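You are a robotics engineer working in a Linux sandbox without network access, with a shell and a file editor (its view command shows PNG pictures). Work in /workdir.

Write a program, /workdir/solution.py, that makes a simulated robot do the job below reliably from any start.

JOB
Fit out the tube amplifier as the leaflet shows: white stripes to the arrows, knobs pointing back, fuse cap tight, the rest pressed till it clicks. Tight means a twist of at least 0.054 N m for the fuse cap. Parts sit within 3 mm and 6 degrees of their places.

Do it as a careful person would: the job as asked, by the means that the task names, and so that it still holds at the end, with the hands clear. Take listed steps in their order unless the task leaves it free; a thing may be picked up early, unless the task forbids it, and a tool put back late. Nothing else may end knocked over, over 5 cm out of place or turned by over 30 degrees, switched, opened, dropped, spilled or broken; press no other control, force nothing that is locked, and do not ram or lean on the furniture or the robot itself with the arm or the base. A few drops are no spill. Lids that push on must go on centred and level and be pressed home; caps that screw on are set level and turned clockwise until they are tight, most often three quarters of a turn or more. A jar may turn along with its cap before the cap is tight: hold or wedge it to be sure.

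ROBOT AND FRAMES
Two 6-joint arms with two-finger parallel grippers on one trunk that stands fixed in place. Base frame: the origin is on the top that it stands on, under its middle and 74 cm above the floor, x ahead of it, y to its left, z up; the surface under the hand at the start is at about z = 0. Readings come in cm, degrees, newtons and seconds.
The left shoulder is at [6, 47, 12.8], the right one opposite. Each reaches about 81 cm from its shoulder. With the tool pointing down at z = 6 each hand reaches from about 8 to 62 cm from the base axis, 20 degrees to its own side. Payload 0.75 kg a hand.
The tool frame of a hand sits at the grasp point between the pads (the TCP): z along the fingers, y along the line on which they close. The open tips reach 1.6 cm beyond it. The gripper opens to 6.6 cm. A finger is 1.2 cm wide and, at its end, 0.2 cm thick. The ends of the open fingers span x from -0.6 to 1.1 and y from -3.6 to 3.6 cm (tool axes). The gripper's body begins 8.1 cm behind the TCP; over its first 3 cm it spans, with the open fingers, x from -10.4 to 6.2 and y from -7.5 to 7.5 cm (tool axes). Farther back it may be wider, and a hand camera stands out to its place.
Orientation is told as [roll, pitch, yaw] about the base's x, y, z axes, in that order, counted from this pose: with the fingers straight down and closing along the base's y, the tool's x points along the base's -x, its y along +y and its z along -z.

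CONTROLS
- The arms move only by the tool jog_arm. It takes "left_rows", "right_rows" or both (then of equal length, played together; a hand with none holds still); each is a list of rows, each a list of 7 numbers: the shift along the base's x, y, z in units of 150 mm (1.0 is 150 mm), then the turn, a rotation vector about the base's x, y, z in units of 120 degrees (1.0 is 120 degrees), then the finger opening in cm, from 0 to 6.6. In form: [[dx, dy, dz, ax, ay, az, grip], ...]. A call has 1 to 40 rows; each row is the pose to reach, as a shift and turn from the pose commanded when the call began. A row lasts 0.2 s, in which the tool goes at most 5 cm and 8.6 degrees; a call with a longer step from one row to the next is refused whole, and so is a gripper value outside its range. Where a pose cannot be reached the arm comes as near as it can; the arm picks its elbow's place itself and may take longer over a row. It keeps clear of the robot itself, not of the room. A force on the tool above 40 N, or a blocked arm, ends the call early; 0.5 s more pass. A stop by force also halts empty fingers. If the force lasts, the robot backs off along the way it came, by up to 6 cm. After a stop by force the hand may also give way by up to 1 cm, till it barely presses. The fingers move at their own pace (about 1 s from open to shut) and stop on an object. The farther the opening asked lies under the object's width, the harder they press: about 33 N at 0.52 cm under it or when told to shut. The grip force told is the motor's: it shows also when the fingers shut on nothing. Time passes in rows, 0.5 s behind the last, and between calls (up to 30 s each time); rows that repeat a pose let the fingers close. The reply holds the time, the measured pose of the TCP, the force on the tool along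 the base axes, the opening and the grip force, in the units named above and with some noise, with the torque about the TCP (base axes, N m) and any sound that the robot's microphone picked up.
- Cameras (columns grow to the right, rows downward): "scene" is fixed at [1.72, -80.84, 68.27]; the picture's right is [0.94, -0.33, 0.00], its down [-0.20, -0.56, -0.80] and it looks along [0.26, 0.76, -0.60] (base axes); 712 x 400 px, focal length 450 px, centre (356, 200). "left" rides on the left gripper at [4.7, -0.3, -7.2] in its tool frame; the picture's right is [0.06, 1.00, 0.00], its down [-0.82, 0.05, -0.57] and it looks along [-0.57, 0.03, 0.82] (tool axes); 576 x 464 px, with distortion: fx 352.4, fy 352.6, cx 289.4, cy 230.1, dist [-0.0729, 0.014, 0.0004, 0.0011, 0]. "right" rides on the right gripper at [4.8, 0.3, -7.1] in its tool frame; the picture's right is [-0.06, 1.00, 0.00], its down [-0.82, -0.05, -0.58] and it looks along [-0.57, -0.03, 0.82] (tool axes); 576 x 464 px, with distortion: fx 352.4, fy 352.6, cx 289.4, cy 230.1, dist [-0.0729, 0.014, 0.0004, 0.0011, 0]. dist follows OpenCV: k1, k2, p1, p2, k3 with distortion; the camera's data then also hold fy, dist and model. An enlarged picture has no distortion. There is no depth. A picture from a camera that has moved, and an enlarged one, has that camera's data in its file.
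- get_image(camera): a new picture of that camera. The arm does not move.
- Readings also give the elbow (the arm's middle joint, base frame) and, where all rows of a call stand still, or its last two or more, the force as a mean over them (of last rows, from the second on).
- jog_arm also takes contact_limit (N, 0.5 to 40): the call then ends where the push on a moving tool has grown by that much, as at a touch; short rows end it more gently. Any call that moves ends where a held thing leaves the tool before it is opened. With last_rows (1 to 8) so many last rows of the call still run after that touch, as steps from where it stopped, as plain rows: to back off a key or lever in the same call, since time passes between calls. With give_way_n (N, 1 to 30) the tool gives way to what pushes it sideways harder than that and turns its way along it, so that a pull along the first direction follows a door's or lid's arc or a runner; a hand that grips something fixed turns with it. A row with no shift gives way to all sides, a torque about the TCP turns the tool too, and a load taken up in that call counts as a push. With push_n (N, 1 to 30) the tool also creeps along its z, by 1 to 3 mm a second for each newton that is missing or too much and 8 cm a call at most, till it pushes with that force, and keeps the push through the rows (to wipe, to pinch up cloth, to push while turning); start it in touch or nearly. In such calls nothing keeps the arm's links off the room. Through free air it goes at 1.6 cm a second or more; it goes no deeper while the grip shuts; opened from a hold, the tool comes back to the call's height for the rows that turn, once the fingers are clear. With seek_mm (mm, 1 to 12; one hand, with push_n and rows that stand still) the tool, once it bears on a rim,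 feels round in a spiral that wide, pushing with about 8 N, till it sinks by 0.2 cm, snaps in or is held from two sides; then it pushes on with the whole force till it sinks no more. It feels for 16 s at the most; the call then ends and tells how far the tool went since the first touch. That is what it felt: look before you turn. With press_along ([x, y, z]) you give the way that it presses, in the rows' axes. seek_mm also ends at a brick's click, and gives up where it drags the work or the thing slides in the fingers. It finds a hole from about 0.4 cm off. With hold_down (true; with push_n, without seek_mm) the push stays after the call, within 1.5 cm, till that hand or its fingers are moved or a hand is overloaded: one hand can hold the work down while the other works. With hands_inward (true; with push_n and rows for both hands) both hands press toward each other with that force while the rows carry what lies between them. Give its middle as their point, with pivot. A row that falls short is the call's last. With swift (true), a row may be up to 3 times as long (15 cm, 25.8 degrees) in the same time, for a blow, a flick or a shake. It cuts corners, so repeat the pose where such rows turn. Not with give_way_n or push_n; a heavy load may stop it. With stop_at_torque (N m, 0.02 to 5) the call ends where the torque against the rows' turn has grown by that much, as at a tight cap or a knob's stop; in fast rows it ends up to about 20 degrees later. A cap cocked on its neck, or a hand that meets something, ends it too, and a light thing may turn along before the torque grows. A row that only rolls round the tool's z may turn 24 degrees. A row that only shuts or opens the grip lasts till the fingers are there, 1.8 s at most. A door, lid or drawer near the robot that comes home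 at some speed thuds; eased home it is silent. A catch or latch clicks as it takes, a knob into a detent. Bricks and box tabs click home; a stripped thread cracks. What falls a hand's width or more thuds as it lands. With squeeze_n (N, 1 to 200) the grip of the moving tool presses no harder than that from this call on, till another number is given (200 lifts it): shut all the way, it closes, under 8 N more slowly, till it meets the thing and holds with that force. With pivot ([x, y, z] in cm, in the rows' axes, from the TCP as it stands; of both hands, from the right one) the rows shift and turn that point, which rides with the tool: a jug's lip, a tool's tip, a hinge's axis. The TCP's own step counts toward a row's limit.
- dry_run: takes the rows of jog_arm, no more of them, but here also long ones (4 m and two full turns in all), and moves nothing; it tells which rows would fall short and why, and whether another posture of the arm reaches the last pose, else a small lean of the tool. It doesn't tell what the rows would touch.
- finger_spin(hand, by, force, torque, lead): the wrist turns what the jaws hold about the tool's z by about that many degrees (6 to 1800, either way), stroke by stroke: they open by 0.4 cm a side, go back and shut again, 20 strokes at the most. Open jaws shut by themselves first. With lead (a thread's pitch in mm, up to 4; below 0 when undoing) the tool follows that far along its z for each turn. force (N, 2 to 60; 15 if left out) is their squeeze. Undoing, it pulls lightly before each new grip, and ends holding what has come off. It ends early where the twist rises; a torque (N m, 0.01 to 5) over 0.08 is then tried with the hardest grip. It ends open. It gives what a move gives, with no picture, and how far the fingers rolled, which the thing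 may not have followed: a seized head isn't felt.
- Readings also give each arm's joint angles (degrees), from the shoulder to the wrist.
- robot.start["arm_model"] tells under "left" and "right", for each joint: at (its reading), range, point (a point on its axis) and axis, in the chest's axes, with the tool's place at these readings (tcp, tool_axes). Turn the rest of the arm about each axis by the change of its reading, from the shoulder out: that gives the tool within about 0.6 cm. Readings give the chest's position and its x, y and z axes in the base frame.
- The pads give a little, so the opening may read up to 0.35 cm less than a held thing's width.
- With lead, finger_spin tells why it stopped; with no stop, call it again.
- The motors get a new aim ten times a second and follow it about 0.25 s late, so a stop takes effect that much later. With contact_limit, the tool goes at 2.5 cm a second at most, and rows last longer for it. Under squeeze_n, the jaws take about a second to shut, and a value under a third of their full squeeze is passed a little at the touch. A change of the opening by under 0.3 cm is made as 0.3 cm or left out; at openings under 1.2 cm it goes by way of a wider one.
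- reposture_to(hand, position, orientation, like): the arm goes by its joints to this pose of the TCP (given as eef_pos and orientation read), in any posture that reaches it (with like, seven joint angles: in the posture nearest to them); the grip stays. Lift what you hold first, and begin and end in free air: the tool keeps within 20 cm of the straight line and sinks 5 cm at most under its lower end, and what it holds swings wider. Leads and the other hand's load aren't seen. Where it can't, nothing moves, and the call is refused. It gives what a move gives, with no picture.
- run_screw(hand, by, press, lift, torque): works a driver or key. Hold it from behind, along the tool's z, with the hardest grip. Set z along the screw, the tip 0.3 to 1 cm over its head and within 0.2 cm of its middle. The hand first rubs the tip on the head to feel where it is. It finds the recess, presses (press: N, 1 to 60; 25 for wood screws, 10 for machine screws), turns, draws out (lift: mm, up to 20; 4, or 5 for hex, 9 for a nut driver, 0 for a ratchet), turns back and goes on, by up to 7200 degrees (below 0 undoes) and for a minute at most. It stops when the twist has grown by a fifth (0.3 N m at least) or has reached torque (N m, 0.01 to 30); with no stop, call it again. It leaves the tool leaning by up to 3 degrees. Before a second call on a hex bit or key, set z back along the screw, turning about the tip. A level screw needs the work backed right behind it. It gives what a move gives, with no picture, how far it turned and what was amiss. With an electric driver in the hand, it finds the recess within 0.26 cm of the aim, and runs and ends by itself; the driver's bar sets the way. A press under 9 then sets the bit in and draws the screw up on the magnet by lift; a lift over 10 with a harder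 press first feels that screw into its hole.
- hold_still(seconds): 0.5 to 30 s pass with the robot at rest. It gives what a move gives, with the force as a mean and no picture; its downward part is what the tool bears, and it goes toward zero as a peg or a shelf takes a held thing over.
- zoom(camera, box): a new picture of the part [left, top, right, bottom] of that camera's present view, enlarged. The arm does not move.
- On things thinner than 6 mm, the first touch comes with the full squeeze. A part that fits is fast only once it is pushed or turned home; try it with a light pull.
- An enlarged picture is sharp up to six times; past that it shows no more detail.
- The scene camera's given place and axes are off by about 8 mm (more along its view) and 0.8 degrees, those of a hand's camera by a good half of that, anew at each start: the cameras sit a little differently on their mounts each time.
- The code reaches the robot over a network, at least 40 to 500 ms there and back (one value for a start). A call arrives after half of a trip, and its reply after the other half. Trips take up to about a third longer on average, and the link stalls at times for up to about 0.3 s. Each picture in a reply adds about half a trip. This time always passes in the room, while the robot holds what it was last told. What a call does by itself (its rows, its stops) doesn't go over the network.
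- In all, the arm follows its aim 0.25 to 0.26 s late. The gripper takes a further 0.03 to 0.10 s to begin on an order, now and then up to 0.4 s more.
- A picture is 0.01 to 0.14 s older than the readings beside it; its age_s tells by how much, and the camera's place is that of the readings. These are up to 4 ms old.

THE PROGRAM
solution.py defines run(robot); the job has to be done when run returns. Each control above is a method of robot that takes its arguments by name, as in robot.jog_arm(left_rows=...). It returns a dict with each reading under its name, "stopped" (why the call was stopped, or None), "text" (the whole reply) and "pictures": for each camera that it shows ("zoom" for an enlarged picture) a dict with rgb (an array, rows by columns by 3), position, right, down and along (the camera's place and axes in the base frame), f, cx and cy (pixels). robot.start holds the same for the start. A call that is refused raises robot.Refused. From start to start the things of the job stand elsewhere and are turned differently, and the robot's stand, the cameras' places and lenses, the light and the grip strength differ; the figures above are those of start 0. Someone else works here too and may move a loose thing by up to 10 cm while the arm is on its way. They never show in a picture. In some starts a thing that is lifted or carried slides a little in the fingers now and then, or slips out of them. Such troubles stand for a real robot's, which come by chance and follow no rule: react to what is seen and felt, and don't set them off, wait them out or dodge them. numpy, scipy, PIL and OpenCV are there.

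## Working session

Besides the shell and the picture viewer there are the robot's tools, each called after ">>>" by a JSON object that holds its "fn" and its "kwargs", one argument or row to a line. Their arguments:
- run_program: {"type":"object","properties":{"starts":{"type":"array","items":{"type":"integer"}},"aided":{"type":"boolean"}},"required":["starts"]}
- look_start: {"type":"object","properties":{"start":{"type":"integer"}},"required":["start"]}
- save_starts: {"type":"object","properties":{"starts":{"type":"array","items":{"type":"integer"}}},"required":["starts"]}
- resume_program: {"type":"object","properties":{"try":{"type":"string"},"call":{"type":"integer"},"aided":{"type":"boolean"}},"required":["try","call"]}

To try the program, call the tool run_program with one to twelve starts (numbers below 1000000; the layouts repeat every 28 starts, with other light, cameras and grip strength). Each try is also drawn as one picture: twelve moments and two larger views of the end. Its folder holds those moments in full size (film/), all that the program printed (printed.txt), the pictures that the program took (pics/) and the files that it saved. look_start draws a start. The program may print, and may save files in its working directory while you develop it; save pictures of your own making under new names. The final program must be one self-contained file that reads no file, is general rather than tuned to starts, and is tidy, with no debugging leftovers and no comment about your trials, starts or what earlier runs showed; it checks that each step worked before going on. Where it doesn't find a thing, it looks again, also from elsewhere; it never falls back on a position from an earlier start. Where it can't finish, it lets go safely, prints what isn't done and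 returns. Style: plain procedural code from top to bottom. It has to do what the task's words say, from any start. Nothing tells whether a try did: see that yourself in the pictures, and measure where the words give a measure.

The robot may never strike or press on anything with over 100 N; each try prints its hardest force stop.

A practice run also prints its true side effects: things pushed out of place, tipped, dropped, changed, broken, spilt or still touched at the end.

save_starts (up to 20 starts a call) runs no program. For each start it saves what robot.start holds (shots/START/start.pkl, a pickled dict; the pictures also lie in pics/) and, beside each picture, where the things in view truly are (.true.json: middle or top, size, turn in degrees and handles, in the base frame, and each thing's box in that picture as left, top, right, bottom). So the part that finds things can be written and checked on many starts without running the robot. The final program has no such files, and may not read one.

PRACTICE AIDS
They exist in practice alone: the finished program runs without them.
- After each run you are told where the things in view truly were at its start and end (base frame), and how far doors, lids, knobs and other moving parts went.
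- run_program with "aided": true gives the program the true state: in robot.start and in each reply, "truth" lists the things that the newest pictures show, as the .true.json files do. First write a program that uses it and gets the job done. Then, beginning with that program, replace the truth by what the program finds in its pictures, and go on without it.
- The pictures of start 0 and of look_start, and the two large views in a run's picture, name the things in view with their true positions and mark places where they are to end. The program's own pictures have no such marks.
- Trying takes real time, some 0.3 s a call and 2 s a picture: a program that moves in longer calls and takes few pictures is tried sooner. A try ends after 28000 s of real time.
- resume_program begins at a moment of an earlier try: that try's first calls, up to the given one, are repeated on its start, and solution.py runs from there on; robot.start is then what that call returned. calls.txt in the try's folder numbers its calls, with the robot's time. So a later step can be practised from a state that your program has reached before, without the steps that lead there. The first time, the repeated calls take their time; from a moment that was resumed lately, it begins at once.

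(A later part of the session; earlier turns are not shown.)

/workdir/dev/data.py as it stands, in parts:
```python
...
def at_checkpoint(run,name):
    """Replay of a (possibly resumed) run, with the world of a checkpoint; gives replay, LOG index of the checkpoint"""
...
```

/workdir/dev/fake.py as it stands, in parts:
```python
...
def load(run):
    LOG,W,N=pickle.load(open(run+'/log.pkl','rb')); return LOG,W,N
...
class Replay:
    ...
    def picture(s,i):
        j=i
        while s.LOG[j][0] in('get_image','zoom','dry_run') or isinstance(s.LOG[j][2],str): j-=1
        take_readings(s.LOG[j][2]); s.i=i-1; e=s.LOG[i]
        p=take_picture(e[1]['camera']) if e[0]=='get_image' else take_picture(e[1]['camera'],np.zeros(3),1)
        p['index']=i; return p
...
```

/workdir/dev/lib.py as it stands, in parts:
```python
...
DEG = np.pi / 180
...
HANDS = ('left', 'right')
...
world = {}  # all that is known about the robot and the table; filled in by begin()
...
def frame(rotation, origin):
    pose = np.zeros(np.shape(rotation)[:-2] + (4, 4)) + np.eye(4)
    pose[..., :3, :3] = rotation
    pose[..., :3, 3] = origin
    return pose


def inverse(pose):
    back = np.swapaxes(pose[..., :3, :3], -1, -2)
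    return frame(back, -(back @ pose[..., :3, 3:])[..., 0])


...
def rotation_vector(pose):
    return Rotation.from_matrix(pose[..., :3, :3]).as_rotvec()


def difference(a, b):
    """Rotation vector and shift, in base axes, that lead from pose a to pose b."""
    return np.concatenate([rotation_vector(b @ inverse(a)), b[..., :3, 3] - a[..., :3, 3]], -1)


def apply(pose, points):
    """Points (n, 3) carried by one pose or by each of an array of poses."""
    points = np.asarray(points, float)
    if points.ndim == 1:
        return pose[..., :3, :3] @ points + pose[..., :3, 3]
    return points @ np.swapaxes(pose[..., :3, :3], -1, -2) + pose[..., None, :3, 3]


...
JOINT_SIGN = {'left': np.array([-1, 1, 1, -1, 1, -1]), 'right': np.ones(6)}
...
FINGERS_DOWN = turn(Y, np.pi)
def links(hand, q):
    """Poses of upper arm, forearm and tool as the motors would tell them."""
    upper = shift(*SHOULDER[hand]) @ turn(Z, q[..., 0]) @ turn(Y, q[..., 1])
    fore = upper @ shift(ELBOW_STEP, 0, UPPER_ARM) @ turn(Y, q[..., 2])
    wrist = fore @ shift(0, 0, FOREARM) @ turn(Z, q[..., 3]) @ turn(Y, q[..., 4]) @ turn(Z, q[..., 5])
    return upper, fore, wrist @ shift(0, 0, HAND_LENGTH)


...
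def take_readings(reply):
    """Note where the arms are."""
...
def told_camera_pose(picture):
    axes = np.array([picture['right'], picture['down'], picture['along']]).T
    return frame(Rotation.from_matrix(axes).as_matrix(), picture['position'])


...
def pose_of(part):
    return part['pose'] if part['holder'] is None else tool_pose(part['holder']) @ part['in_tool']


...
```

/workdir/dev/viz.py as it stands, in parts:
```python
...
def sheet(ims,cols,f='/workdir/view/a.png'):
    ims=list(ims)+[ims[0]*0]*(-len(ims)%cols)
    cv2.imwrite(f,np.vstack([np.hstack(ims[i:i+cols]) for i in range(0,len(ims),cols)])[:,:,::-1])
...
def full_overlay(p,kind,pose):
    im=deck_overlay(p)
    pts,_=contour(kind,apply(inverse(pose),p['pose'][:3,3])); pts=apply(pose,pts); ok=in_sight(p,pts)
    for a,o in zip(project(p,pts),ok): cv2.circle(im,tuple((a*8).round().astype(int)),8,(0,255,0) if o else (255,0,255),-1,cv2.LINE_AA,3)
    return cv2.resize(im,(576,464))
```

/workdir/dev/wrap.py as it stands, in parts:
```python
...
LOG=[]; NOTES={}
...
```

View /workdir/view/a.png

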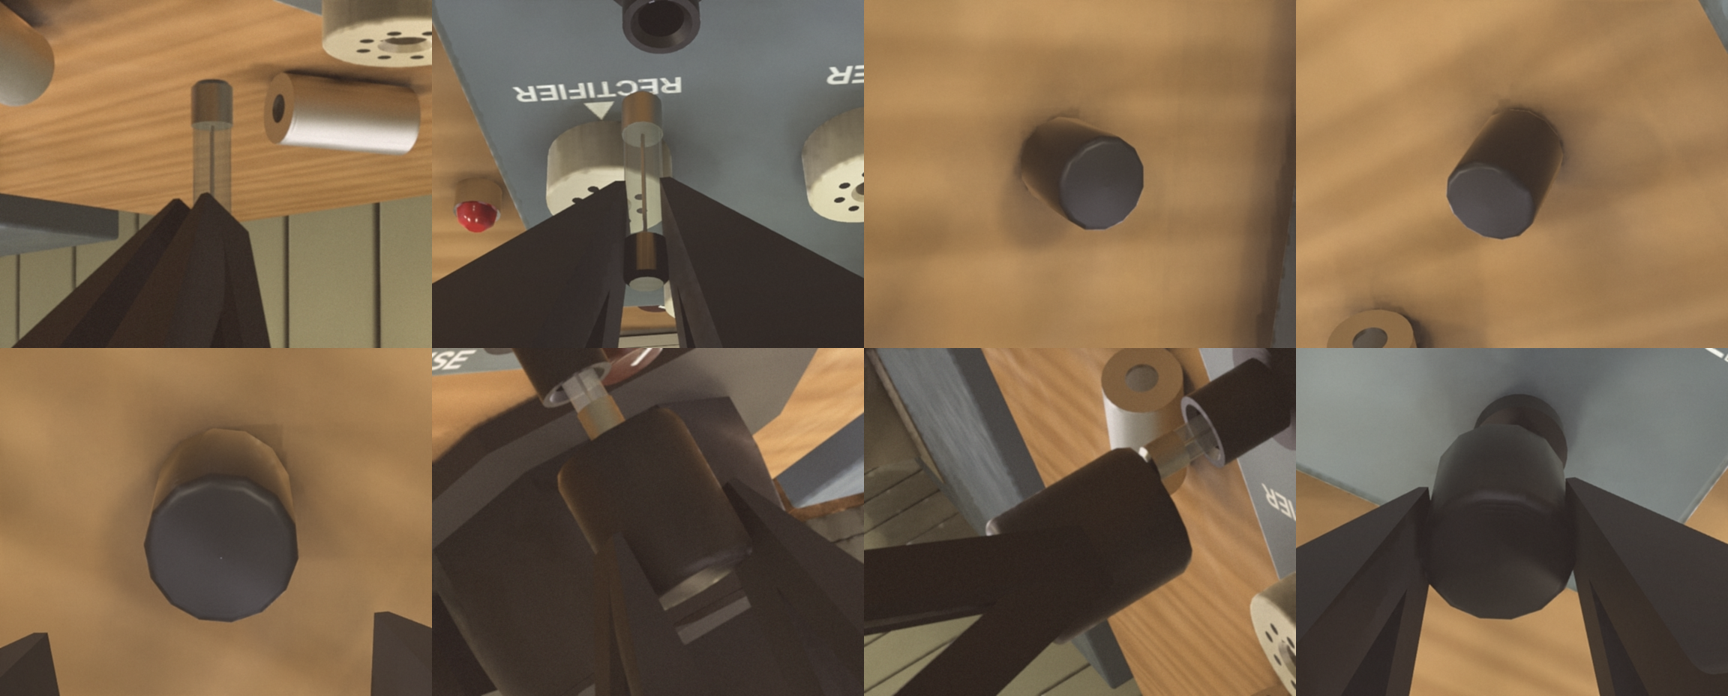

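```bash
cd /workdir && cat dev/viz.py dev/data.py | head -120
```

```text
from data import *
def overlay(p,kind,pose,gain=1.3,crop=None,solids=()):
    im=np.clip(p['rgb']*gain,0,255).astype(np.uint8).copy()
    pts,_=contour(kind,apply(inverse(pose),p['pose'][:3,3])); pts=apply(pose,pts); ok=in_sight(p,pts,solids); px=project(p,pts)
    c=project(p,apply(pose,middle_of(kind))); h=p['f']*(size_of(kind)+.5)/length(apply(pose,middle_of(kind))-p['pose'][:3,3]); N=crop or 430; k=N/2/h
    im=cv2.warpAffine(im,np.array([[k,0,N/2-k*c[0]],[0,k,N/2-k*c[1]]]),(N,N),flags=cv2.INTER_CUBIC); px=(px-c)*k+N/2
    for a,o in zip(px,ok): cv2.circle(im,tuple((a*8).round().astype(int)),8,(0,255,0) if o else (255,0,255),-1,cv2.LINE_AA,3)
    return im
def sheet(ims,cols,f='/workdir/view/a.png'):
    ims=list(ims)+[ims[0]*0]*(-len(ims)%cols)
    cv2.imwrite(f,np.vstack([np.hstack(ims[i:i+cols]) for i in range(0,len(ims),cols)])[:,:,::-1])
def deck_overlay(p,im=None):
    im=np.clip(p['rgb']*1.3,0,255).astype(np.uint8).copy() if im is None else im
    a=np.arange(0,360,10)*DEG
    rings=[(x,y,SOCKET_TOP,1.64) for x,y in OCTAL_SOCKETS]+[(x,y,DECK+.78,1.23) for x,y in PREAMP_SOCKETS]+[(*FUSE_HOLDER,DECK+2.04,.63),(*PILOT_POST,DECK+1,.5)]+[(*s,DECK+1.535,.3) for s in SHAFTS]
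    for x,y,z,r in rings:
        P=apply(world['chassis'],np.c_[x+r*np.cos(a),y+r*np.sin(a),z+0*a])
        if apply(inverse(p['pose']),P)[:,2].min()<1: continue
        for q in project(p,P):
            if abs(q).max()<3000: cv2.circle(im,tuple((q*8).round().astype(int)),8,(255,255,0),-1,cv2.LINE_AA,3)
    return im
def full_overlay(p,kind,pose):
    im=deck_overlay(p)
    pts,_=contour(kind,apply(inverse(pose),p['pose'][:3,3])); pts=apply(pose,pts); ok=in_sight(p,pts)
    for a,o in zip(project(p,pts),ok): cv2.circle(im,tuple((a*8).round().astype(int)),8,(0,255,0) if o else (255,0,255),-1,cv2.LINE_AA,3)
    return cv2.resize(im,(576,464))
from fake import *
RUNS=['013_start0','013_start3']+['014_start%d'%n for n in (1,4,6,9,11,12,21,22,24)]
KIND={'fil':'capacitor','bro':'rectifier','bla':'power','sma':'preamp','tub':'shield','fus':'cap','pil':'jewel','poi':'knob','gla':'fuse','dri':'block','amp':'amp'}
def opened(run):
    r=Replay('/workdir/runs/'+run); r.restore(); T=r.N['truth']
    ch=[t for t in T if 'chassis' in t['name']][0]
    W=world['chassis']@inverse(shift(*ch['centre'][:2],0)@turn(Z,ch['yaw']*DEG))
    for t in T: t['at']=apply(W,t['centre']); t['kind']='leaflet' if 'leaf' in t['name'] else KIND[t['name'][:3]]
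    return r,T
def at_checkpoint(run,name):
    """Replay of a (possibly resumed) run, with the world of a checkpoint; gives replay, LOG index of the checkpoint"""
    r=Replay('/workdir/runs/'+run); n,W=pickle.load(open(f'/workdir/runs/{run}/cp_{name}.pkl','rb'))
    world.clear(); world.update(W); world.update(robot=r,marks=deck_marks(draw_deck()),passes={},grasps={})
    for h in HANDS: world[h]['lens']['rgb']=np.zeros((464,576,3),np.uint8)
    world.setdefault('clicks',0); world.setdefault('tried',[])
    for p in world['parts']: p.setdefault('width',0)
    total=len(open(f'/workdir/runs/{run}/calls.txt').read().strip().split('\n')); base=total-(len(r.LOG)-1)
    return r,n-base
```

```bash
cd /workdir && cat dev/fake.py; ls dev; grep -l at_checkpoint dev/*.py; cat dev/t40.py 2>/dev/null | head -30
```

```text
"""offline robots: Ideal (kinematics only) and Replay (recorded replies)"""
import pickle, cv2, glob, numpy as np, sys, time
sys.path.insert(0,'/workdir/dev')
import lib
from lib import *
np.set_printoptions(precision=2,suppress=True,linewidth=190)
def load(run):
    LOG,W,N=pickle.load(open(run+'/log.pkl','rb')); return LOG,W,N
def rgbs(run):
    return sorted(f for f in glob.glob(run+'/pics/*.png') if not f.split('/')[-1].startswith('000_'))
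def picfiles(run,LOG):
    F=sorted(rgbs(run),key=lambda f:int(f.split('/')[-1].split('_')[0])); I=[i for i,e in enumerate(LOG) if e[0] in('get_image','zoom') and isinstance(e[2],dict)]
    return dict(zip(I,F[len(F)-len(I):]))
class Refused(Exception): pass
class Replay:
    Refused=Refused
    def __init__(s,run):
        s.LOG,s.W,s.N=load(run); s.i=0; s.F=picfiles(run,s.LOG); s.start=s.LOG[0][2]
        for c,p in s.start.get('pictures',{}).items():
            f=glob.glob(f'{run}/pics/000_{c}.png'); p['rgb']=cv2.imread(f[0])[:,:,::-1].copy() if f else np.zeros((464,576,3),np.uint8)
    def reply(s,i):
        r=s.LOG[i][2]
        if i in s.F: r=dict(r,pictures={c:dict(p,rgb=cv2.imread(s.F[i])[:,:,::-1].copy()) for c,p in r['pictures'].items()})
        return r
    def __getattr__(s,name):
        def call(**kw):
            s.i+=1
            if s.i>=len(s.LOG) or s.LOG[s.i][0]!=name: raise SystemExit(f'replay diverges at {s.i}: {name}')
            if isinstance(s.LOG[s.i][2],str): raise Refused(s.LOG[s.i][2])
            return s.reply(s.i)
        return call
    def restore(s):
        """calibrated world as at the end of the run"""
        begin(s)
        for k,v in s.W.items():
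            if k in HANDS: world[k].update({a:b for a,b in v.items() if a!='lens'})
            else: world[k]=v
    def picture(s,i):
        j=i
        while s.LOG[j][0] in('get_image','zoom','dry_run') or isinstance(s.LOG[j][2],str): j-=1
        take_readings(s.LOG[j][2]); s.i=i-1; e=s.LOG[i]
        p=take_picture(e[1]['camera']) if e[0]=='get_image' else take_picture(e[1]['camera'],np.zeros(3),1)
        p['index']=i; return p
class Ideal:
    Refused=Refused
    def __init__(s,n=0):
        s.start=pickle.load(open(f'/workdir/shots/{n}/start.pkl','rb')); s.state=dict(s.start); s.calls=0; s.rows=0
    def jog_arm(s,**kw):
        s.calls+=1
        for h in HANDS:
            rows=kw.get(h+'_rows')
            if not rows: continue
            R=np.array([[0]*7]+rows); s.rows+=len(rows); assert len(rows)<=40
            rot=Rotation.from_rotvec(R[:,3:6]*120*DEG)
            assert length(np.diff(R[:,:3],axis=0)).max()*15<=5 and (rot[1:]*rot[:-1].inv()).magnitude().max()<8.6*DEG,'step too long'
            T=links(h,world[h]['q'])[2]; T=frame(rot[-1].as_matrix()@T[:3,:3],T[:3,3]+R[-1,:3]*15)
            q=joints_for(h,T)[0]; q7=np.insert(q*JOINT_SIGN[h]/DEG,2,0)
            s.state.update({h+'_joint angles':q7,h+'_eef_pos':T[:3,3],h+'_orientation':Rotation.from_matrix((T@FINGERS_DOWN)[:3,:3]).as_euler('xyz',degrees=True),h+'_width':R[-1,6]})
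        return dict(s.state,stopped=None)
    def get_image(s,camera):
        C=camera_pose(camera,world[camera]['q'])
        return {'pictures':{camera:dict(s.start['pictures'][camera],position=C[:3,3],right=C[:3,0],down=C[:3,1],along=C[:3,2])}}
build.sh
closeups.pkl
data.py
dl.py
e1.py
e10.py
e11.py
e12.py
e13.py
e2.py
e3.py
e4.py
e5.py
e6.py
e7.py
e8.py
e9.py
fake.py
fit.pkl
fit2.pkl
kin.py
lay.py
lib.py
lib0.py
mont.py
mt.py
res.pkl
sfm.pkl
sfm.py
sfm2.pkl
sfm3.pkl
t1.py
t10.py
t11.py
t12.py
t13.py
t14.py
t15.py
t16.py
t17.py
t18.py
t19.py
t2.py
t20.py
t21.py
t22.py
t23.py
t24.py
t25.py
t26.py
t27.py
t28.py
t29.py
t3.py
t30.py
t31.py
t32.py
t33.py
t34.py
t35.py
t36.py
t37.py
t38.py
t39.py
t4.py
t40.py
t41.py
t42.py
t43.py
t44.py
t45.py
t5.py
t6.py
t7.py
t8.py
t9.py
truthworld.py
viz.py
wrap.py
x2.py
xlib.py
dev/data.py
dev/t33.py
dev/t34.py
dev/t36.py
dev/t37.py
dev/t38.py
dev/t39.py
dev/t40.py
dev/t44.py
from data import *
def gaps(h):
    w=world[h]['width']; b=arm_balls(h); n=len(finger_balls(w)); names=['finger']*n+['body%d'%i for i in range(len(BODY_BALLS))]+['fore%d'%i for i in range(7)]+['upper%d'%i for i in range(5)]
    o=arm_balls(OTHER[h]); d=length(b[:,None,:3]-o[:,:3])-b[:,None,3]-o[:,3]; out=[]
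    for a,c in ((slice(0,n),slice(0,n)),(slice(n,-12),slice(n,-12)),(slice(0,-12),slice(-12,None)),(slice(-12,None),slice(0,-12)),(slice(-12,None),slice(-12,None))):
        dd=d[a,c]; i,j=np.unravel_index(dd.argmin(),dd.shape); out.append(f'{dd.min():.1f} {names[a][i]}-{names[c][j]}')
    return out
r,i=at_checkpoint('032_start0','job0'); last=-9
for i,e in enumerate(r.LOG):
    if isinstance(e[2],dict) and "other arm" in e[2].get('text',''):
        if i>last+8 or i==657: take_readings(e[2]); print(i,gaps('left'))
        last=i
r,i=at_checkpoint('032_start2','job5')
part=[p for p in world['parts'] if p['kind']=='preamp' and not p['fitted']][0]; print(part['pose'])
G,W,M=grasps_of('preamp'); so=surroundings([part]); T=part['pose']@G
print([(p['kind'],p['pose'][:3,3].round(1)) for p in world['parts'] if length(p['pose'][:3,3]-part['pose'][:3,3])<14])
for h in HANDS:
    c=pick_costs(h,T,W,so); print(h,c.min(),(c+M).min())
part=[p for p in r.W['parts'] if p['kind']=='preamp' and not p['fitted']]; print([p['pose'] for p in part])
```

```bash
cd /workdir && cat > dev/t46.py <<'E'
from viz import *
r,i=at_checkpoint('033_start2','hover9')
cap=[p for p in world['parts'] if p['kind']=='cap'][0]
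I=[j for j in r.F if j<=i][-3:]
ims=[]
for j in I:
    p=r.picture(j); ims.append(full_overlay(p,'cap',pose_of(cap)))
    print([ (t['name'],t['centre'],t['size'],t['yaw']) for t in r.LOG[j][2].get('truth',[]) if 'fuse' in t['name']])
print(inverse(world['chassis'])@pose_of(cap))
sheet(ims,3)
for j,e in enumerate(r.LOG):
    if isinstance(e[2],dict) and j>125:
        T=[(t['name'][:6],t['centre'],t['yaw'],t['tilt']) for t in e[2].get('truth') or [] if 'fuse' in t['name']]
        if T and j in (130,139,142,145,150,162,165,169): print(j,T)
E
rm -f view/a.png; OMP_NUM_THREADS=1 python3 dev/t46.py
```

```text
[('glass fuse', [25.0, -18.9, 6.8], [0.6, 0.6, 3.2], -166.0), ('fuse cap', [25.3, -18.3, 10.0], [2.3, 2.3, 2.7], -104.0)]
[('glass fuse', [25.0, -18.9, 6.8], [0.6, 0.6, 3.2], -166.0), ('fuse cap', [25.3, -18.2, 10.0], [2.3, 2.3, 2.7], -104.0)]
[('glass fuse', [25.0, -18.9, 6.8], [0.6, 0.6, 3.2], -166.0), ('fuse cap', [25.3, -18.2, 10.0], [2.3, 2.3, 2.7], -104.0)]
[[-0.    1.   -0.   10.71]
 [-1.   -0.    0.04 -6.2 ]
 [ 0.04  0.    1.    8.71]
 [ 0.    0.    0.    1.  ]]
130 [('glass ', [24.9, -18.8, 7.6], -165.0, 1), ('fuse c', [29.6, -30.8, 1.4], 71.0, 0)]
139 [('glass ', [25.0, -18.9, 6.8], -166.0, 0), ('fuse c', [29.6, -30.8, 1.4], 71.0, 0)]
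142 [('glass ', [25.0, -18.9, 6.8], -166.0, 0), ('fuse c', [29.6, -30.8, 1.4], 71.0, 0)]
145 [('glass ', [25.0, -18.9, 6.8], -166.0, 0), ('fuse c', [29.6, -30.8, 1.4], 71.0, 0)]
150 [('glass ', [25.0, -18.9, 6.8], -166.0, 0), ('fuse c', [29.6, -30.8, 1.4], 71.0, 0)]
162 [('glass ', [25.0, -18.9, 6.8], -166.0, 0), ('fuse c', [25.3, -18.2, 10.0], -104.0, 0)]
165 [('glass ', [25.0, -18.9, 6.8], -166.0, 0), ('fuse c', [25.3, -18.1, 10.0], -103.0, 0)]
169 [('glass ', [24.9, -18.8, 6.8], -168.0, 4), ('fuse c', [25.6, -18.1, 9.4], -101.0, 20)]
```

View /workdir/view/a.png

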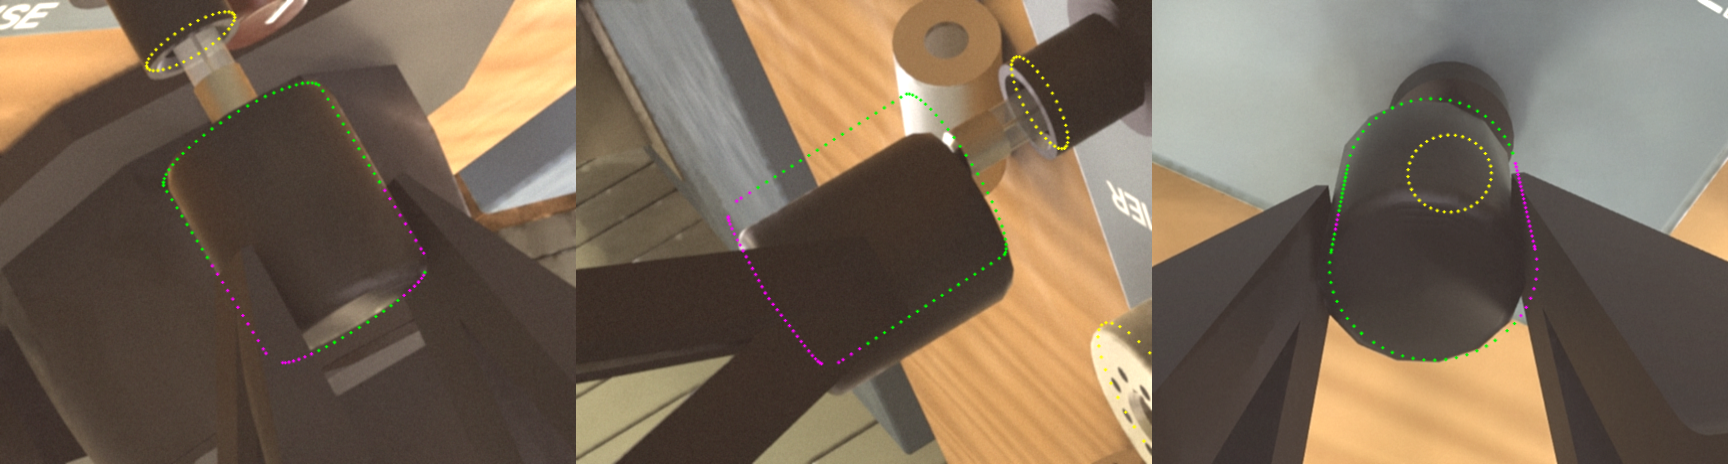

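```bash
cd /workdir && cat > dev/t46.py <<'E'
from viz import *
r,i=at_checkpoint('033_start2','hover9')
cap=[p for p in world['parts'] if p['kind']=='cap'][0]
for j in range(155,170):
    e=r.LOG[j]
    if e[0]=='jog_arm':
        take_readings(e[2]); print(j,list(e[1])[0],len(list(e[1].values())[0]),'R',world['right']['q']/DEG,world['right']['force'],(inverse(world['chassis'])@pose_of(cap))[:3,3],'L',world['left']['q']/DEG,world['left']['force'])
    else:
        p=r.picture(j); print(j,e[0],p['hand'],p.get('age_s'),world[p['hand']]['q']/DEG, apply(inverse(world['chassis']),p['pose'][:3,3]))
print(r.LOG[160][2]['text'])
E
OMP_NUM_THREADS=1 python3 dev/t46.py
```

```text
155 right_rows 23 R [ 45.82  -3.97 118.43  -6.08  76.3  -94.83] [-0.9 -0.6 -0.4] [22.27 -5.45  8.27] L [  0.4  -40.7  110.47  -0.19 100.43   0.46] [ 0.1  0.5 -0.2]
156 right_rows 15 R [  56.74    0.96  110.67   -0.15   67.66 -153.4 ] [-1.1 -2.  -0.4] [11.13 -6.51  8.61] L [  0.4  -40.7  110.47  -0.19 100.43   0.46] [-0.5  0.4  0.7]
157 left_rows 14 R [  56.82    1.03  110.52   -0.19   67.64 -153.41] [-0.9 -1.8 -0.5] [11.04 -6.48  8.64] L [-11.17 -27.   101.57 -11.21  88.59  43.66] [-0.3 -0.2 -2. ]
158 left_rows 25 R [  56.95    1.07  110.41   -0.24   67.62 -153.37] [-1.6 -0.5 -1. ] [10.95 -6.5   8.67] L [-48.41  26.18  87.92 -65.89  47.52 134.17] [-2.3  2.7  1. ]
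159 zoom left 0.1 [-48.51  26.01  88.13 -65.76  47.41 134.09] [-10.81   6.7   14.76]
160 left_rows 23 R [  56.95    1.1   110.33   -0.14   67.62 -153.5 ] [-0.5 -1.1  0.8] [10.89 -6.5   8.69] L [ -72.35   20.88  106.93 -138.67   15.81   81.35] [ 0.4 -2.5 -2.5]
161 zoom left 0.1 [ -72.31   20.79  107.14 -138.79   15.96   81.5 ] [ -5.41 -15.42  13.19]
162 zoom right 0.123 [  56.73    1.56  109.73   -0.18   67.64 -153.7 ] [ 8.55 -1.77 18.96]
163 left_rows 5 R [  56.93    1.1   110.34   -0.15   67.63 -153.52] [-0.3 -0.4 -0.6] [10.9  -6.49  8.69] L [ -71.94   17.27  111.04 -138.61   16.53   81.03] [ 1.6 -2.9 -2.3]
164 left_rows 27 R [  56.99    1.1   110.32   -0.19   67.56 -153.45] [-0.7 -0.6  0.1] [10.86 -6.48  8.7 ] L [-10.63 -28.92 108.86 -29.54  89.08  12.5 ] [ 0.8 -0.7 -0.9]
165 left_rows 11 R [  57.      1.12  110.31   -0.19   67.54 -153.53] [-0.1 -0.5  0.7] [10.85 -6.48  8.69] L [  0.18 -39.96 109.09   0.11 100.07  -0.  ] [1.1 0.  1. ]
166 right_rows 5 R [  57.93   -0.49  112.82   -1.95   64.08 -151.68] [ 0.5  0.6 10.7] [10.88 -6.41  8.46] L [  0.18 -39.93 109.1    0.1  100.12   0.  ] [ 0.9 -0.3  0.7]
167 right_rows 5 R [  58.15   -0.75  113.27   -2.29   63.37 -151.4 ] [ 0.9  1.8 20.6] [10.84 -6.4   8.41] L [  0.18 -39.95 109.13   0.1  100.12   0.  ] [-0.1 -0.6 -0.2]
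168 right_rows 5 R [  58.1    -0.64  113.3    -2.28   63.23 -151.55] [ 1.2  0.9 27.4] [10.83 -6.36  8.33] L [  0.22 -39.96 109.16   0.1  100.1    0.04] [ 0.2 -0.7  0.1]
169 right_rows 5 R [  57.68    0.96  112.67   -2.23   63.14 -152.17] [ 5.   6.  25.7] [10.72 -6.01  7.69] L [  0.22 -39.98 109.19   0.1  100.09   0.04] [0.5 0.1 0.6]
time_s: 384.6
left_eef_pos: [20.05, -9.02, 11.76]
left_orientation: [-62.1, -23.9, -5.9]
left_force: [0.4, -2.5, -2.5]
left_mean force: [1.0, -2.79, -1.63]
left_ft_torque: [-0.04, -0.02, -0.01]
left_width: 6.59
left_grip_force: 0.1
left_joint angles: [72.3, 20.8, 0.0, 107.0, 138.5, 15.9, -81.2]
left_elbow: [10.91, 31.5, 38.71]
right_eef_pos: [25.01, -17.87, 11.75]
right_orientation: [-0.3, 0.9, -149.5]
right_force: [-0.5, -1.1, 0.8]
right_mean force: [-0.61, -1.08, -0.18]
right_ft_torque: [-0.04, 0.02, -0.03]
right_width: 2.11
right_grip_force: 33.1
right_joint angles: [56.9, 1.1, 0.0, 110.4, -0.2, 67.6, -153.5]
right_elbow: [9.61, -41.49, 42.7]
left joints allow a turn about the tool's z of: [90.0, -260.0]
chest position: [-0.0, -0.01, 12.81]
chest axes: [[1.0, 0.0, 0.0], [0.0, 1.0, 0.0], [0.0, 0.0, 1.0]]
```

```bash
cd /workdir && cat > dev/t46.py <<'E'
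from viz import *
r,i=at_checkpoint('033_start2','hover9')
for j in sorted(r.F):
    if j<60: continue
    e=r.LOG[j]; h=e[1]['camera']; k=j
    while r.LOG[k][0]!='jog_arm': k-=1
    rep=r.LOG[k][2]; p=list(e[2]['pictures'].values())[0]
    told=frame(Rotation.from_euler('xyz',rep[h+'_orientation'],degrees=True).as_matrix()@FINGERS_DOWN[:3,:3],rep[h+'_eef_pos'])
    T=told_camera_pose(p)@inverse(world[h]['told_mount'])
    D=inverse(told)@T
    print(j,h,e[0],list(r.LOG[k][1])[0],rotation_vector(D)/DEG,D[:3,3],rep[h+'_width'],rep[h+'_joint angles'][-1],e[1].get('box'))
E
OMP_NUM_THREADS=1 python3 dev/t46.py
```

```text
63 right get_image right_rows [ 0.01 -0.01 -0.03] [ 0.08 -0.16  0.06] 6.59 -10.9 None
66 right get_image right_rows [ 0.01  0.15 -0.01] [0.05 0.08 0.01] 6.59 35.0 None
68 right get_image right_rows [ 0.05  0.12 -0.  ] [0.05 0.06 0.07] 6.59 83.8 None
70 right get_image right_rows [ 0.    0.04 -0.07] [ 0.13  0.11 -0.02] 6.59 99.1 None
72 right get_image right_rows [-0.    0.1  -0.01] [0.08 0.04 0.07] 6.59 138.9 None
75 right get_image right_rows [-0.01  0.14 -0.01] [0.11 0.03 0.11] 6.59 -125.2 None
77 right get_image right_rows [-0.02  0.09  0.02] [0.24 0.   0.1 ] 6.59 -133.7 None
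79 right get_image right_rows [ 0.11  0.04 -0.04] [0.29 0.   0.05] 6.59 -161.5 None
85 left zoom left_rows [-0.01  0.03  0.02] [-0.02  0.02  0.03] 6.59 -12.9 [196, 101, 386, 254]
87 left zoom left_rows [-0.02  0.02 -0.04] [ 0.    0.   -0.02] 6.59 78.4 [203, 103, 392, 255]
93 right zoom right_rows [ 0.03 -0.04 -0.03] [ 0.08 -0.18  0.01] 1.83 -8.0 [206, 35, 353, 153]
108 left zoom left_rows [0.06 0.11 0.06] [-0.03 -0.07  0.02] 6.59 -84.7 [230, 126, 351, 223]
112 left zoom left_rows [-0.04  0.09  0.02] [ 0.04 -0.04 -0.08] 6.59 78.3 [229, 131, 350, 229]
113 right zoom left_rows [-0.05  0.04 -0.01] [ 0.06 -0.02  0.05] 0.51 91.4 [176, 81, 395, 258]
140 right zoom right_rows [ 0.01 -0.   -0.05] [ 0.   -0.02 -0.01] 6.59 -12.8 [194, 101, 388, 257]
142 right zoom right_rows [-0.04  0.05  0.01] [ 0.04  0.12 -0.03] 6.59 87.1 [189, 102, 385, 261]
145 right zoom right_rows [-0.06 -0.02 -0.03] [ 0.01 -0.06  0.01] 3.51 8.3 [204, 68, 366, 199]
159 left zoom left_rows [0.09 0.09 0.04] [-0.08 -0.09 -0.  ] 6.59 -134.2 [240, 139, 336, 216]
161 left zoom left_rows [0.03 0.06 0.  ] [ 0.02  0.04 -0.07] 6.59 -81.2 [218, 129, 347, 233]
162 right zoom left_rows [ 0.02  0.13 -0.  ] [ 0.34 -0.01 -0.01] 2.11 -153.5 [173, 99, 409, 288]
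```

```bash
cd /workdir && cat > dev/t46.py <<'E'
from viz import *
def told_of(rep,h): return frame(Rotation.from_euler('xyz',rep[h+'_orientation'],degrees=True).as_matrix()@FINGERS_DOWN[:3,:3],rep[h+'_eef_pos'])
for run in ('033_start2','032_start0','032_start2'):
    LOG,W,N=load('/workdir/runs/'+run)
    for h in HANDS:
        A=[];B=[];J=[]
        for j,e in enumerate(LOG):
            if e[0] not in('zoom','get_image','start') or not isinstance(e[2],dict): continue
            if e[0]!='start' and e[1]['camera']!=h: continue
            k=j
            while LOG[k][0] not in('jog_arm','start') or not isinstance(LOG[k][2],dict): k-=1
            p=e[2]['pictures'][h if e[0]!='zoom' else 'zoom']
            still= e[0]=='start' or h+'_rows' not in LOG[k][1]
            T=told_of(LOG[k][2],h); C=told_camera_pose(p)
            A.append(np.c_[T[:3,:3],np.eye(3)]); B.append(C[:3,3]-T[:3,3]); J.append((j,still,LOG[k][2][h+'_joint angles'][-1],(inverse(T)@C)[:3,3]))
        A=np.array(A);B=np.array(B)
        x=np.linalg.lstsq(A.reshape(-1,6),B.ravel(),rcond=None)[0]
        x0=np.linalg.lstsq(A[:,:,:3].reshape(-1,3),B.ravel(),rcond=None)[0]
        print(run,h,len(A),'mount',x[:3],'bias',x[3:],'rms',np.std(A@x-B,0),'without',np.std(A[:,:,:3]@x0-B,0))
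        print('    still:',[(j,a,m.round(2).tolist()) for j,s,a,m in J if s][:8])
E
OMP_NUM_THREADS=1 python3 dev/t46.py
```

```text
033_start2 left 23 mount [ 4.75 -0.29 -7.16] bias [-0.08 -0.   -0.06] rms [0.01 0.02 0.01] without [0.03 0.03 0.02]
    still: [(0, 53.3, [4.82, -0.31, -7.09])]
033_start2 right 23 mount [ 4.75  0.28 -7.15] bias [ 0.15  0.05 -0.03] rms [0.02 0.02 0.01] without [0.04 0.06 0.03]
    still: [(0, 50.5, [4.6, 0.33, -7.1]), (113, 91.4, [4.65, 0.31, -7.05]), (162, -153.5, [4.92, 0.33, -7.13])]
032_start0 left 52 mount [ 4.75 -0.29 -7.16] bias [ 0.    0.09 -0.07] rms [0.02 0.01 0.02] without [0.02 0.02 0.02]
    still: [(0, 50.8, [4.74, -0.18, -7.08]), (106, -113.0, [4.64, -0.3, -7.17]), (194, 94.2, [4.66, -0.29, -7.22]), (324, -123.3, [4.7, -0.38, -7.09]), (344, -118.8, [4.7, -0.36, -7.08]), (401, 63.2, [4.84, -0.24, -7.16]), (494, 85.7, [4.84, -0.21, -7.15]), (553, 99.7, [4.78, -0.2, -7.11])]
032_start0 right 56 mount [ 4.75  0.28 -7.15] bias [ 0.05 -0.16 -0.03] rms [0.01 0.01 0.01] without [0.02 0.02 0.02]
    still: [(0, 51.8, [4.7, 0.13, -7.12]), (141, 46.3, [4.73, 0.11, -7.12]), (229, -144.1, [4.76, 0.43, -7.12]), (284, -70.9, [4.66, 0.42, -7.22]), (435, -17.1, [4.9, 0.21, -7.14]), (608, 87.6, [4.74, 0.15, -7.07])]
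032_start2 left 73 mount [ 4.75 -0.28 -7.16] bias [-0.08 -0.   -0.06] rms [0.02 0.02 0.01] without [0.02 0.03 0.02]
    still: [(0, 53.3, [4.82, -0.31, -7.09]), (112, -105.8, [4.77, -0.4, -7.11]), (203, -117.1, [4.77, -0.33, -7.08]), (331, 22.9, [4.81, -0.33, -7.11]), (392, -38.7, [4.69, -0.24, -7.2]), (492, -145.7, [4.8, -0.33, -7.15])]
032_start2 right 69 mount [ 4.75  0.29 -7.15] bias [ 0.15  0.06 -0.03] rms [0.01 0.02 0.02] without [0.04 0.04 0.03]
    still: [(0, 50.5, [4.6, 0.33, -7.1]), (145, 28.0, [4.58, 0.3, -7.1]), (235, -148.6, [4.9, 0.27, -7.1]), (293, -114.3, [4.8, 0.38, -7.0]), (428, -21.1, [4.65, 0.14, -7.16])]
```

```bash
cd /workdir && cat > dev/t46.py <<'E'
from viz import *
def told_of(rep,h): return frame(Rotation.from_euler('xyz',rep[h+'_orientation'],degrees=True).as_matrix()@FINGERS_DOWN[:3,:3],rep[h+'_eef_pos'])
for run in ('033_start2','032_start0','032_start2','014_start1','014_start4','014_start9'):
    LOG,W,N=load('/workdir/runs/'+run)
    for h in HANDS:
        D=[];Q=[]
        for j,e in enumerate(LOG):
            if e[0] in('jog_arm','start') and isinstance(e[2],dict):
                q=np.array(e[2][h+'_joint angles'])[[0,1,3,4,5,6]]*DEG*JOINT_SIGN[h]
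                D.append(difference(links(h,q)[2],told_of(e[2],h))); Q.append(q)
        D=np.array(D)/[DEG,DEG,DEG,1,1,1]
        M=[]
        for j,e in enumerate(LOG):
            if e[0] not in('zoom','get_image','start') or not isinstance(e[2],dict): continue
            if e[0]!='start' and e[1]['camera']!=h: continue
            k=j
            while LOG[k][0] not in('jog_arm','start') or not isinstance(LOG[k][2],dict): k-=1
            p=e[2]['pictures'][h if e[0]!='zoom' else 'zoom']
            q=np.array(LOG[k][2][h+'_joint angles'])[[0,1,3,4,5,6]]*DEG*JOINT_SIGN[h]
            m=inverse(links(h,q)[2])@told_camera_pose(p); M.append(np.r_[rotation_vector(m)/DEG,m[:3,3]])
        M=np.array(M)
        print(run,h,'mean',D.mean(0),'sd',D.std(0),'| mount',M.mean(0),M.std(0))
print(LOG[0][2]['arm_model']['right'].keys() if 'arm_model' in LOG[0][2] else None); print(LOG[0][2]['arm_model']['right']['tcp'],LOG[0][2]['right_eef_pos'],LOG[0][2]['right_joint angles'],LOG[0][2]['chest position'])
print(LOG[0][2]['arm_model']['right'])
E
OMP_NUM_THREADS=1 python3 dev/t46.py
```

```text
033_start2 left mean [ 0.   -0.04  0.04  0.01 -0.    0.01] sd [0.05 0.06 0.05 0.02 0.02 0.02] | mount [-28.13 -26.48  83.55   4.75  -0.25  -7.1 ] [0.05 0.06 0.05 0.05 0.07 0.04]
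033_start2 right mean [ 0.01 -0.03 -0.04  0.    0.    0.01] sd [0.05 0.06 0.05 0.02 0.02 0.02] | mount [-26.91 -28.54  90.22   4.71   0.36  -7.09] [0.06 0.06 0.04 0.09 0.08 0.05]
032_start0 left mean [-0.01  0.    0.04  0.   -0.    0.  ] sd [0.06 0.06 0.06 0.02 0.02 0.03] | mount [-28.1  -26.46  83.55   4.74  -0.28  -7.13] [0.07 0.07 0.07 0.07 0.06 0.04]
032_start0 right mean [ 0.02 -0.01 -0.04  0.   -0.    0.  ] sd [0.06 0.06 0.06 0.02 0.02 0.03] | mount [-26.91 -28.57  90.21   4.73   0.29  -7.19] [0.08 0.07 0.06 0.11 0.11 0.06]
032_start2 left mean [-0.01  0.    0.04  0.   -0.    0.  ] sd [0.05 0.07 0.06 0.02 0.02 0.03] | mount [-28.12 -26.49  83.56   4.75  -0.26  -7.11] [0.07 0.06 0.04 0.05 0.07 0.04]
032_start2 right mean [ 0.01 -0.01 -0.03  0.    0.    0.  ] sd [0.05 0.07 0.06 0.02 0.02 0.03] | mount [-26.89 -28.55  90.22   4.74   0.34  -7.09] [0.06 0.06 0.05 0.09 0.1  0.06]
014_start1 left mean [-0.01 -0.03  0.04  0.    0.    0.  ] sd [0.05 0.06 0.05 0.02 0.02 0.02] | mount [-28.11 -26.46  83.58   4.7   -0.26  -7.13] [0.05 0.04 0.05 0.06 0.06 0.04]
014_start1 right mean [-0.   -0.03 -0.05  0.01 -0.   -0.  ] sd [0.04 0.06 0.06 0.02 0.02 0.02] | mount [-26.89 -28.59  90.25   4.65   0.3   -7.16] [0.05 0.04 0.04 0.1  0.11 0.07]
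014_start4 left mean [-0.   -0.02  0.04  0.01  0.   -0.01] sd [0.06 0.07 0.05 0.02 0.02 0.03] | mount [-28.14 -26.43  83.59   4.75  -0.33  -7.08] [0.08 0.09 0.06 0.04 0.05 0.03]
014_start4 right mean [ 0.01 -0.04 -0.04  0.01 -0.   -0.01] sd [0.05 0.06 0.05 0.02 0.02 0.02] | mount [-26.88 -28.58  90.28   4.73   0.3   -7.08] [0.08 0.07 0.05 0.11 0.09 0.06]
014_start9 left mean [ 0.01 -0.03  0.04  0.01 -0.   -0.  ] sd [0.05 0.06 0.06 0.02 0.02 0.02] | mount [-28.19 -26.49  83.65   4.76  -0.29  -7.1 ] [0.08 0.12 0.06 0.04 0.04 0.03]
014_start9 right mean [-0.   -0.03 -0.04  0.   -0.   -0.  ] sd [0.05 0.06 0.05 0.02 0.02 0.02] | mount [-26.9  -28.49  90.33   4.77   0.34  -7.09] [0.13 0.08 0.05 0.05 0.07 0.04]
dict_keys(['at', 'range', 'point', 'axis', 'slides', 'tcp', 'tool_axes'])
[31.78, -15.19, 11.28] [31.78, -15.19, 24.08] [50.9, 10.8, 0.0, 73.6, 0.1, 96.7, 50.5] [0.01, -0.0, 12.8]
{'at': [50.93, 10.84, 0.0, 73.61, 0.11, 96.73, 50.49], 'range': [[-175.0, 175.0], [-104.0, 70.0], [0.0, 0.0], [2.0, 178.0], [-175.0, 175.0], [-105.0, 126.0], [-175.0, 175.0]], 'point': [[6.0, -47.0, -4.8], [6.0, -47.0, 0.0], [6.0, -47.0, 0.0], [13.24, -38.08, 28.35], [25.79, -22.62, 30.28], [32.06, -14.9, 31.25], [31.91, -15.05, 20.78]], 'axis': [[0.0, 0.0, 1.0], [-0.7764, 0.6303, 0.0], [0.0, 0.0, 0.0], [-0.7764, 0.6303, 0.0], [0.6273, 0.7727, 0.0968], [-0.7765, 0.6301, 0.002], [-0.0145, -0.0148, -0.9998]], 'slides': [False, False, False, False, False, False, False], 'tcp': [31.78, -15.19, 11.28], 'tool_axes': [[-0.9999, -0.0069, 0.0138], [-0.0071, 0.9999, -0.0147], [-0.0137, -0.0148, -0.9998]]}
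```

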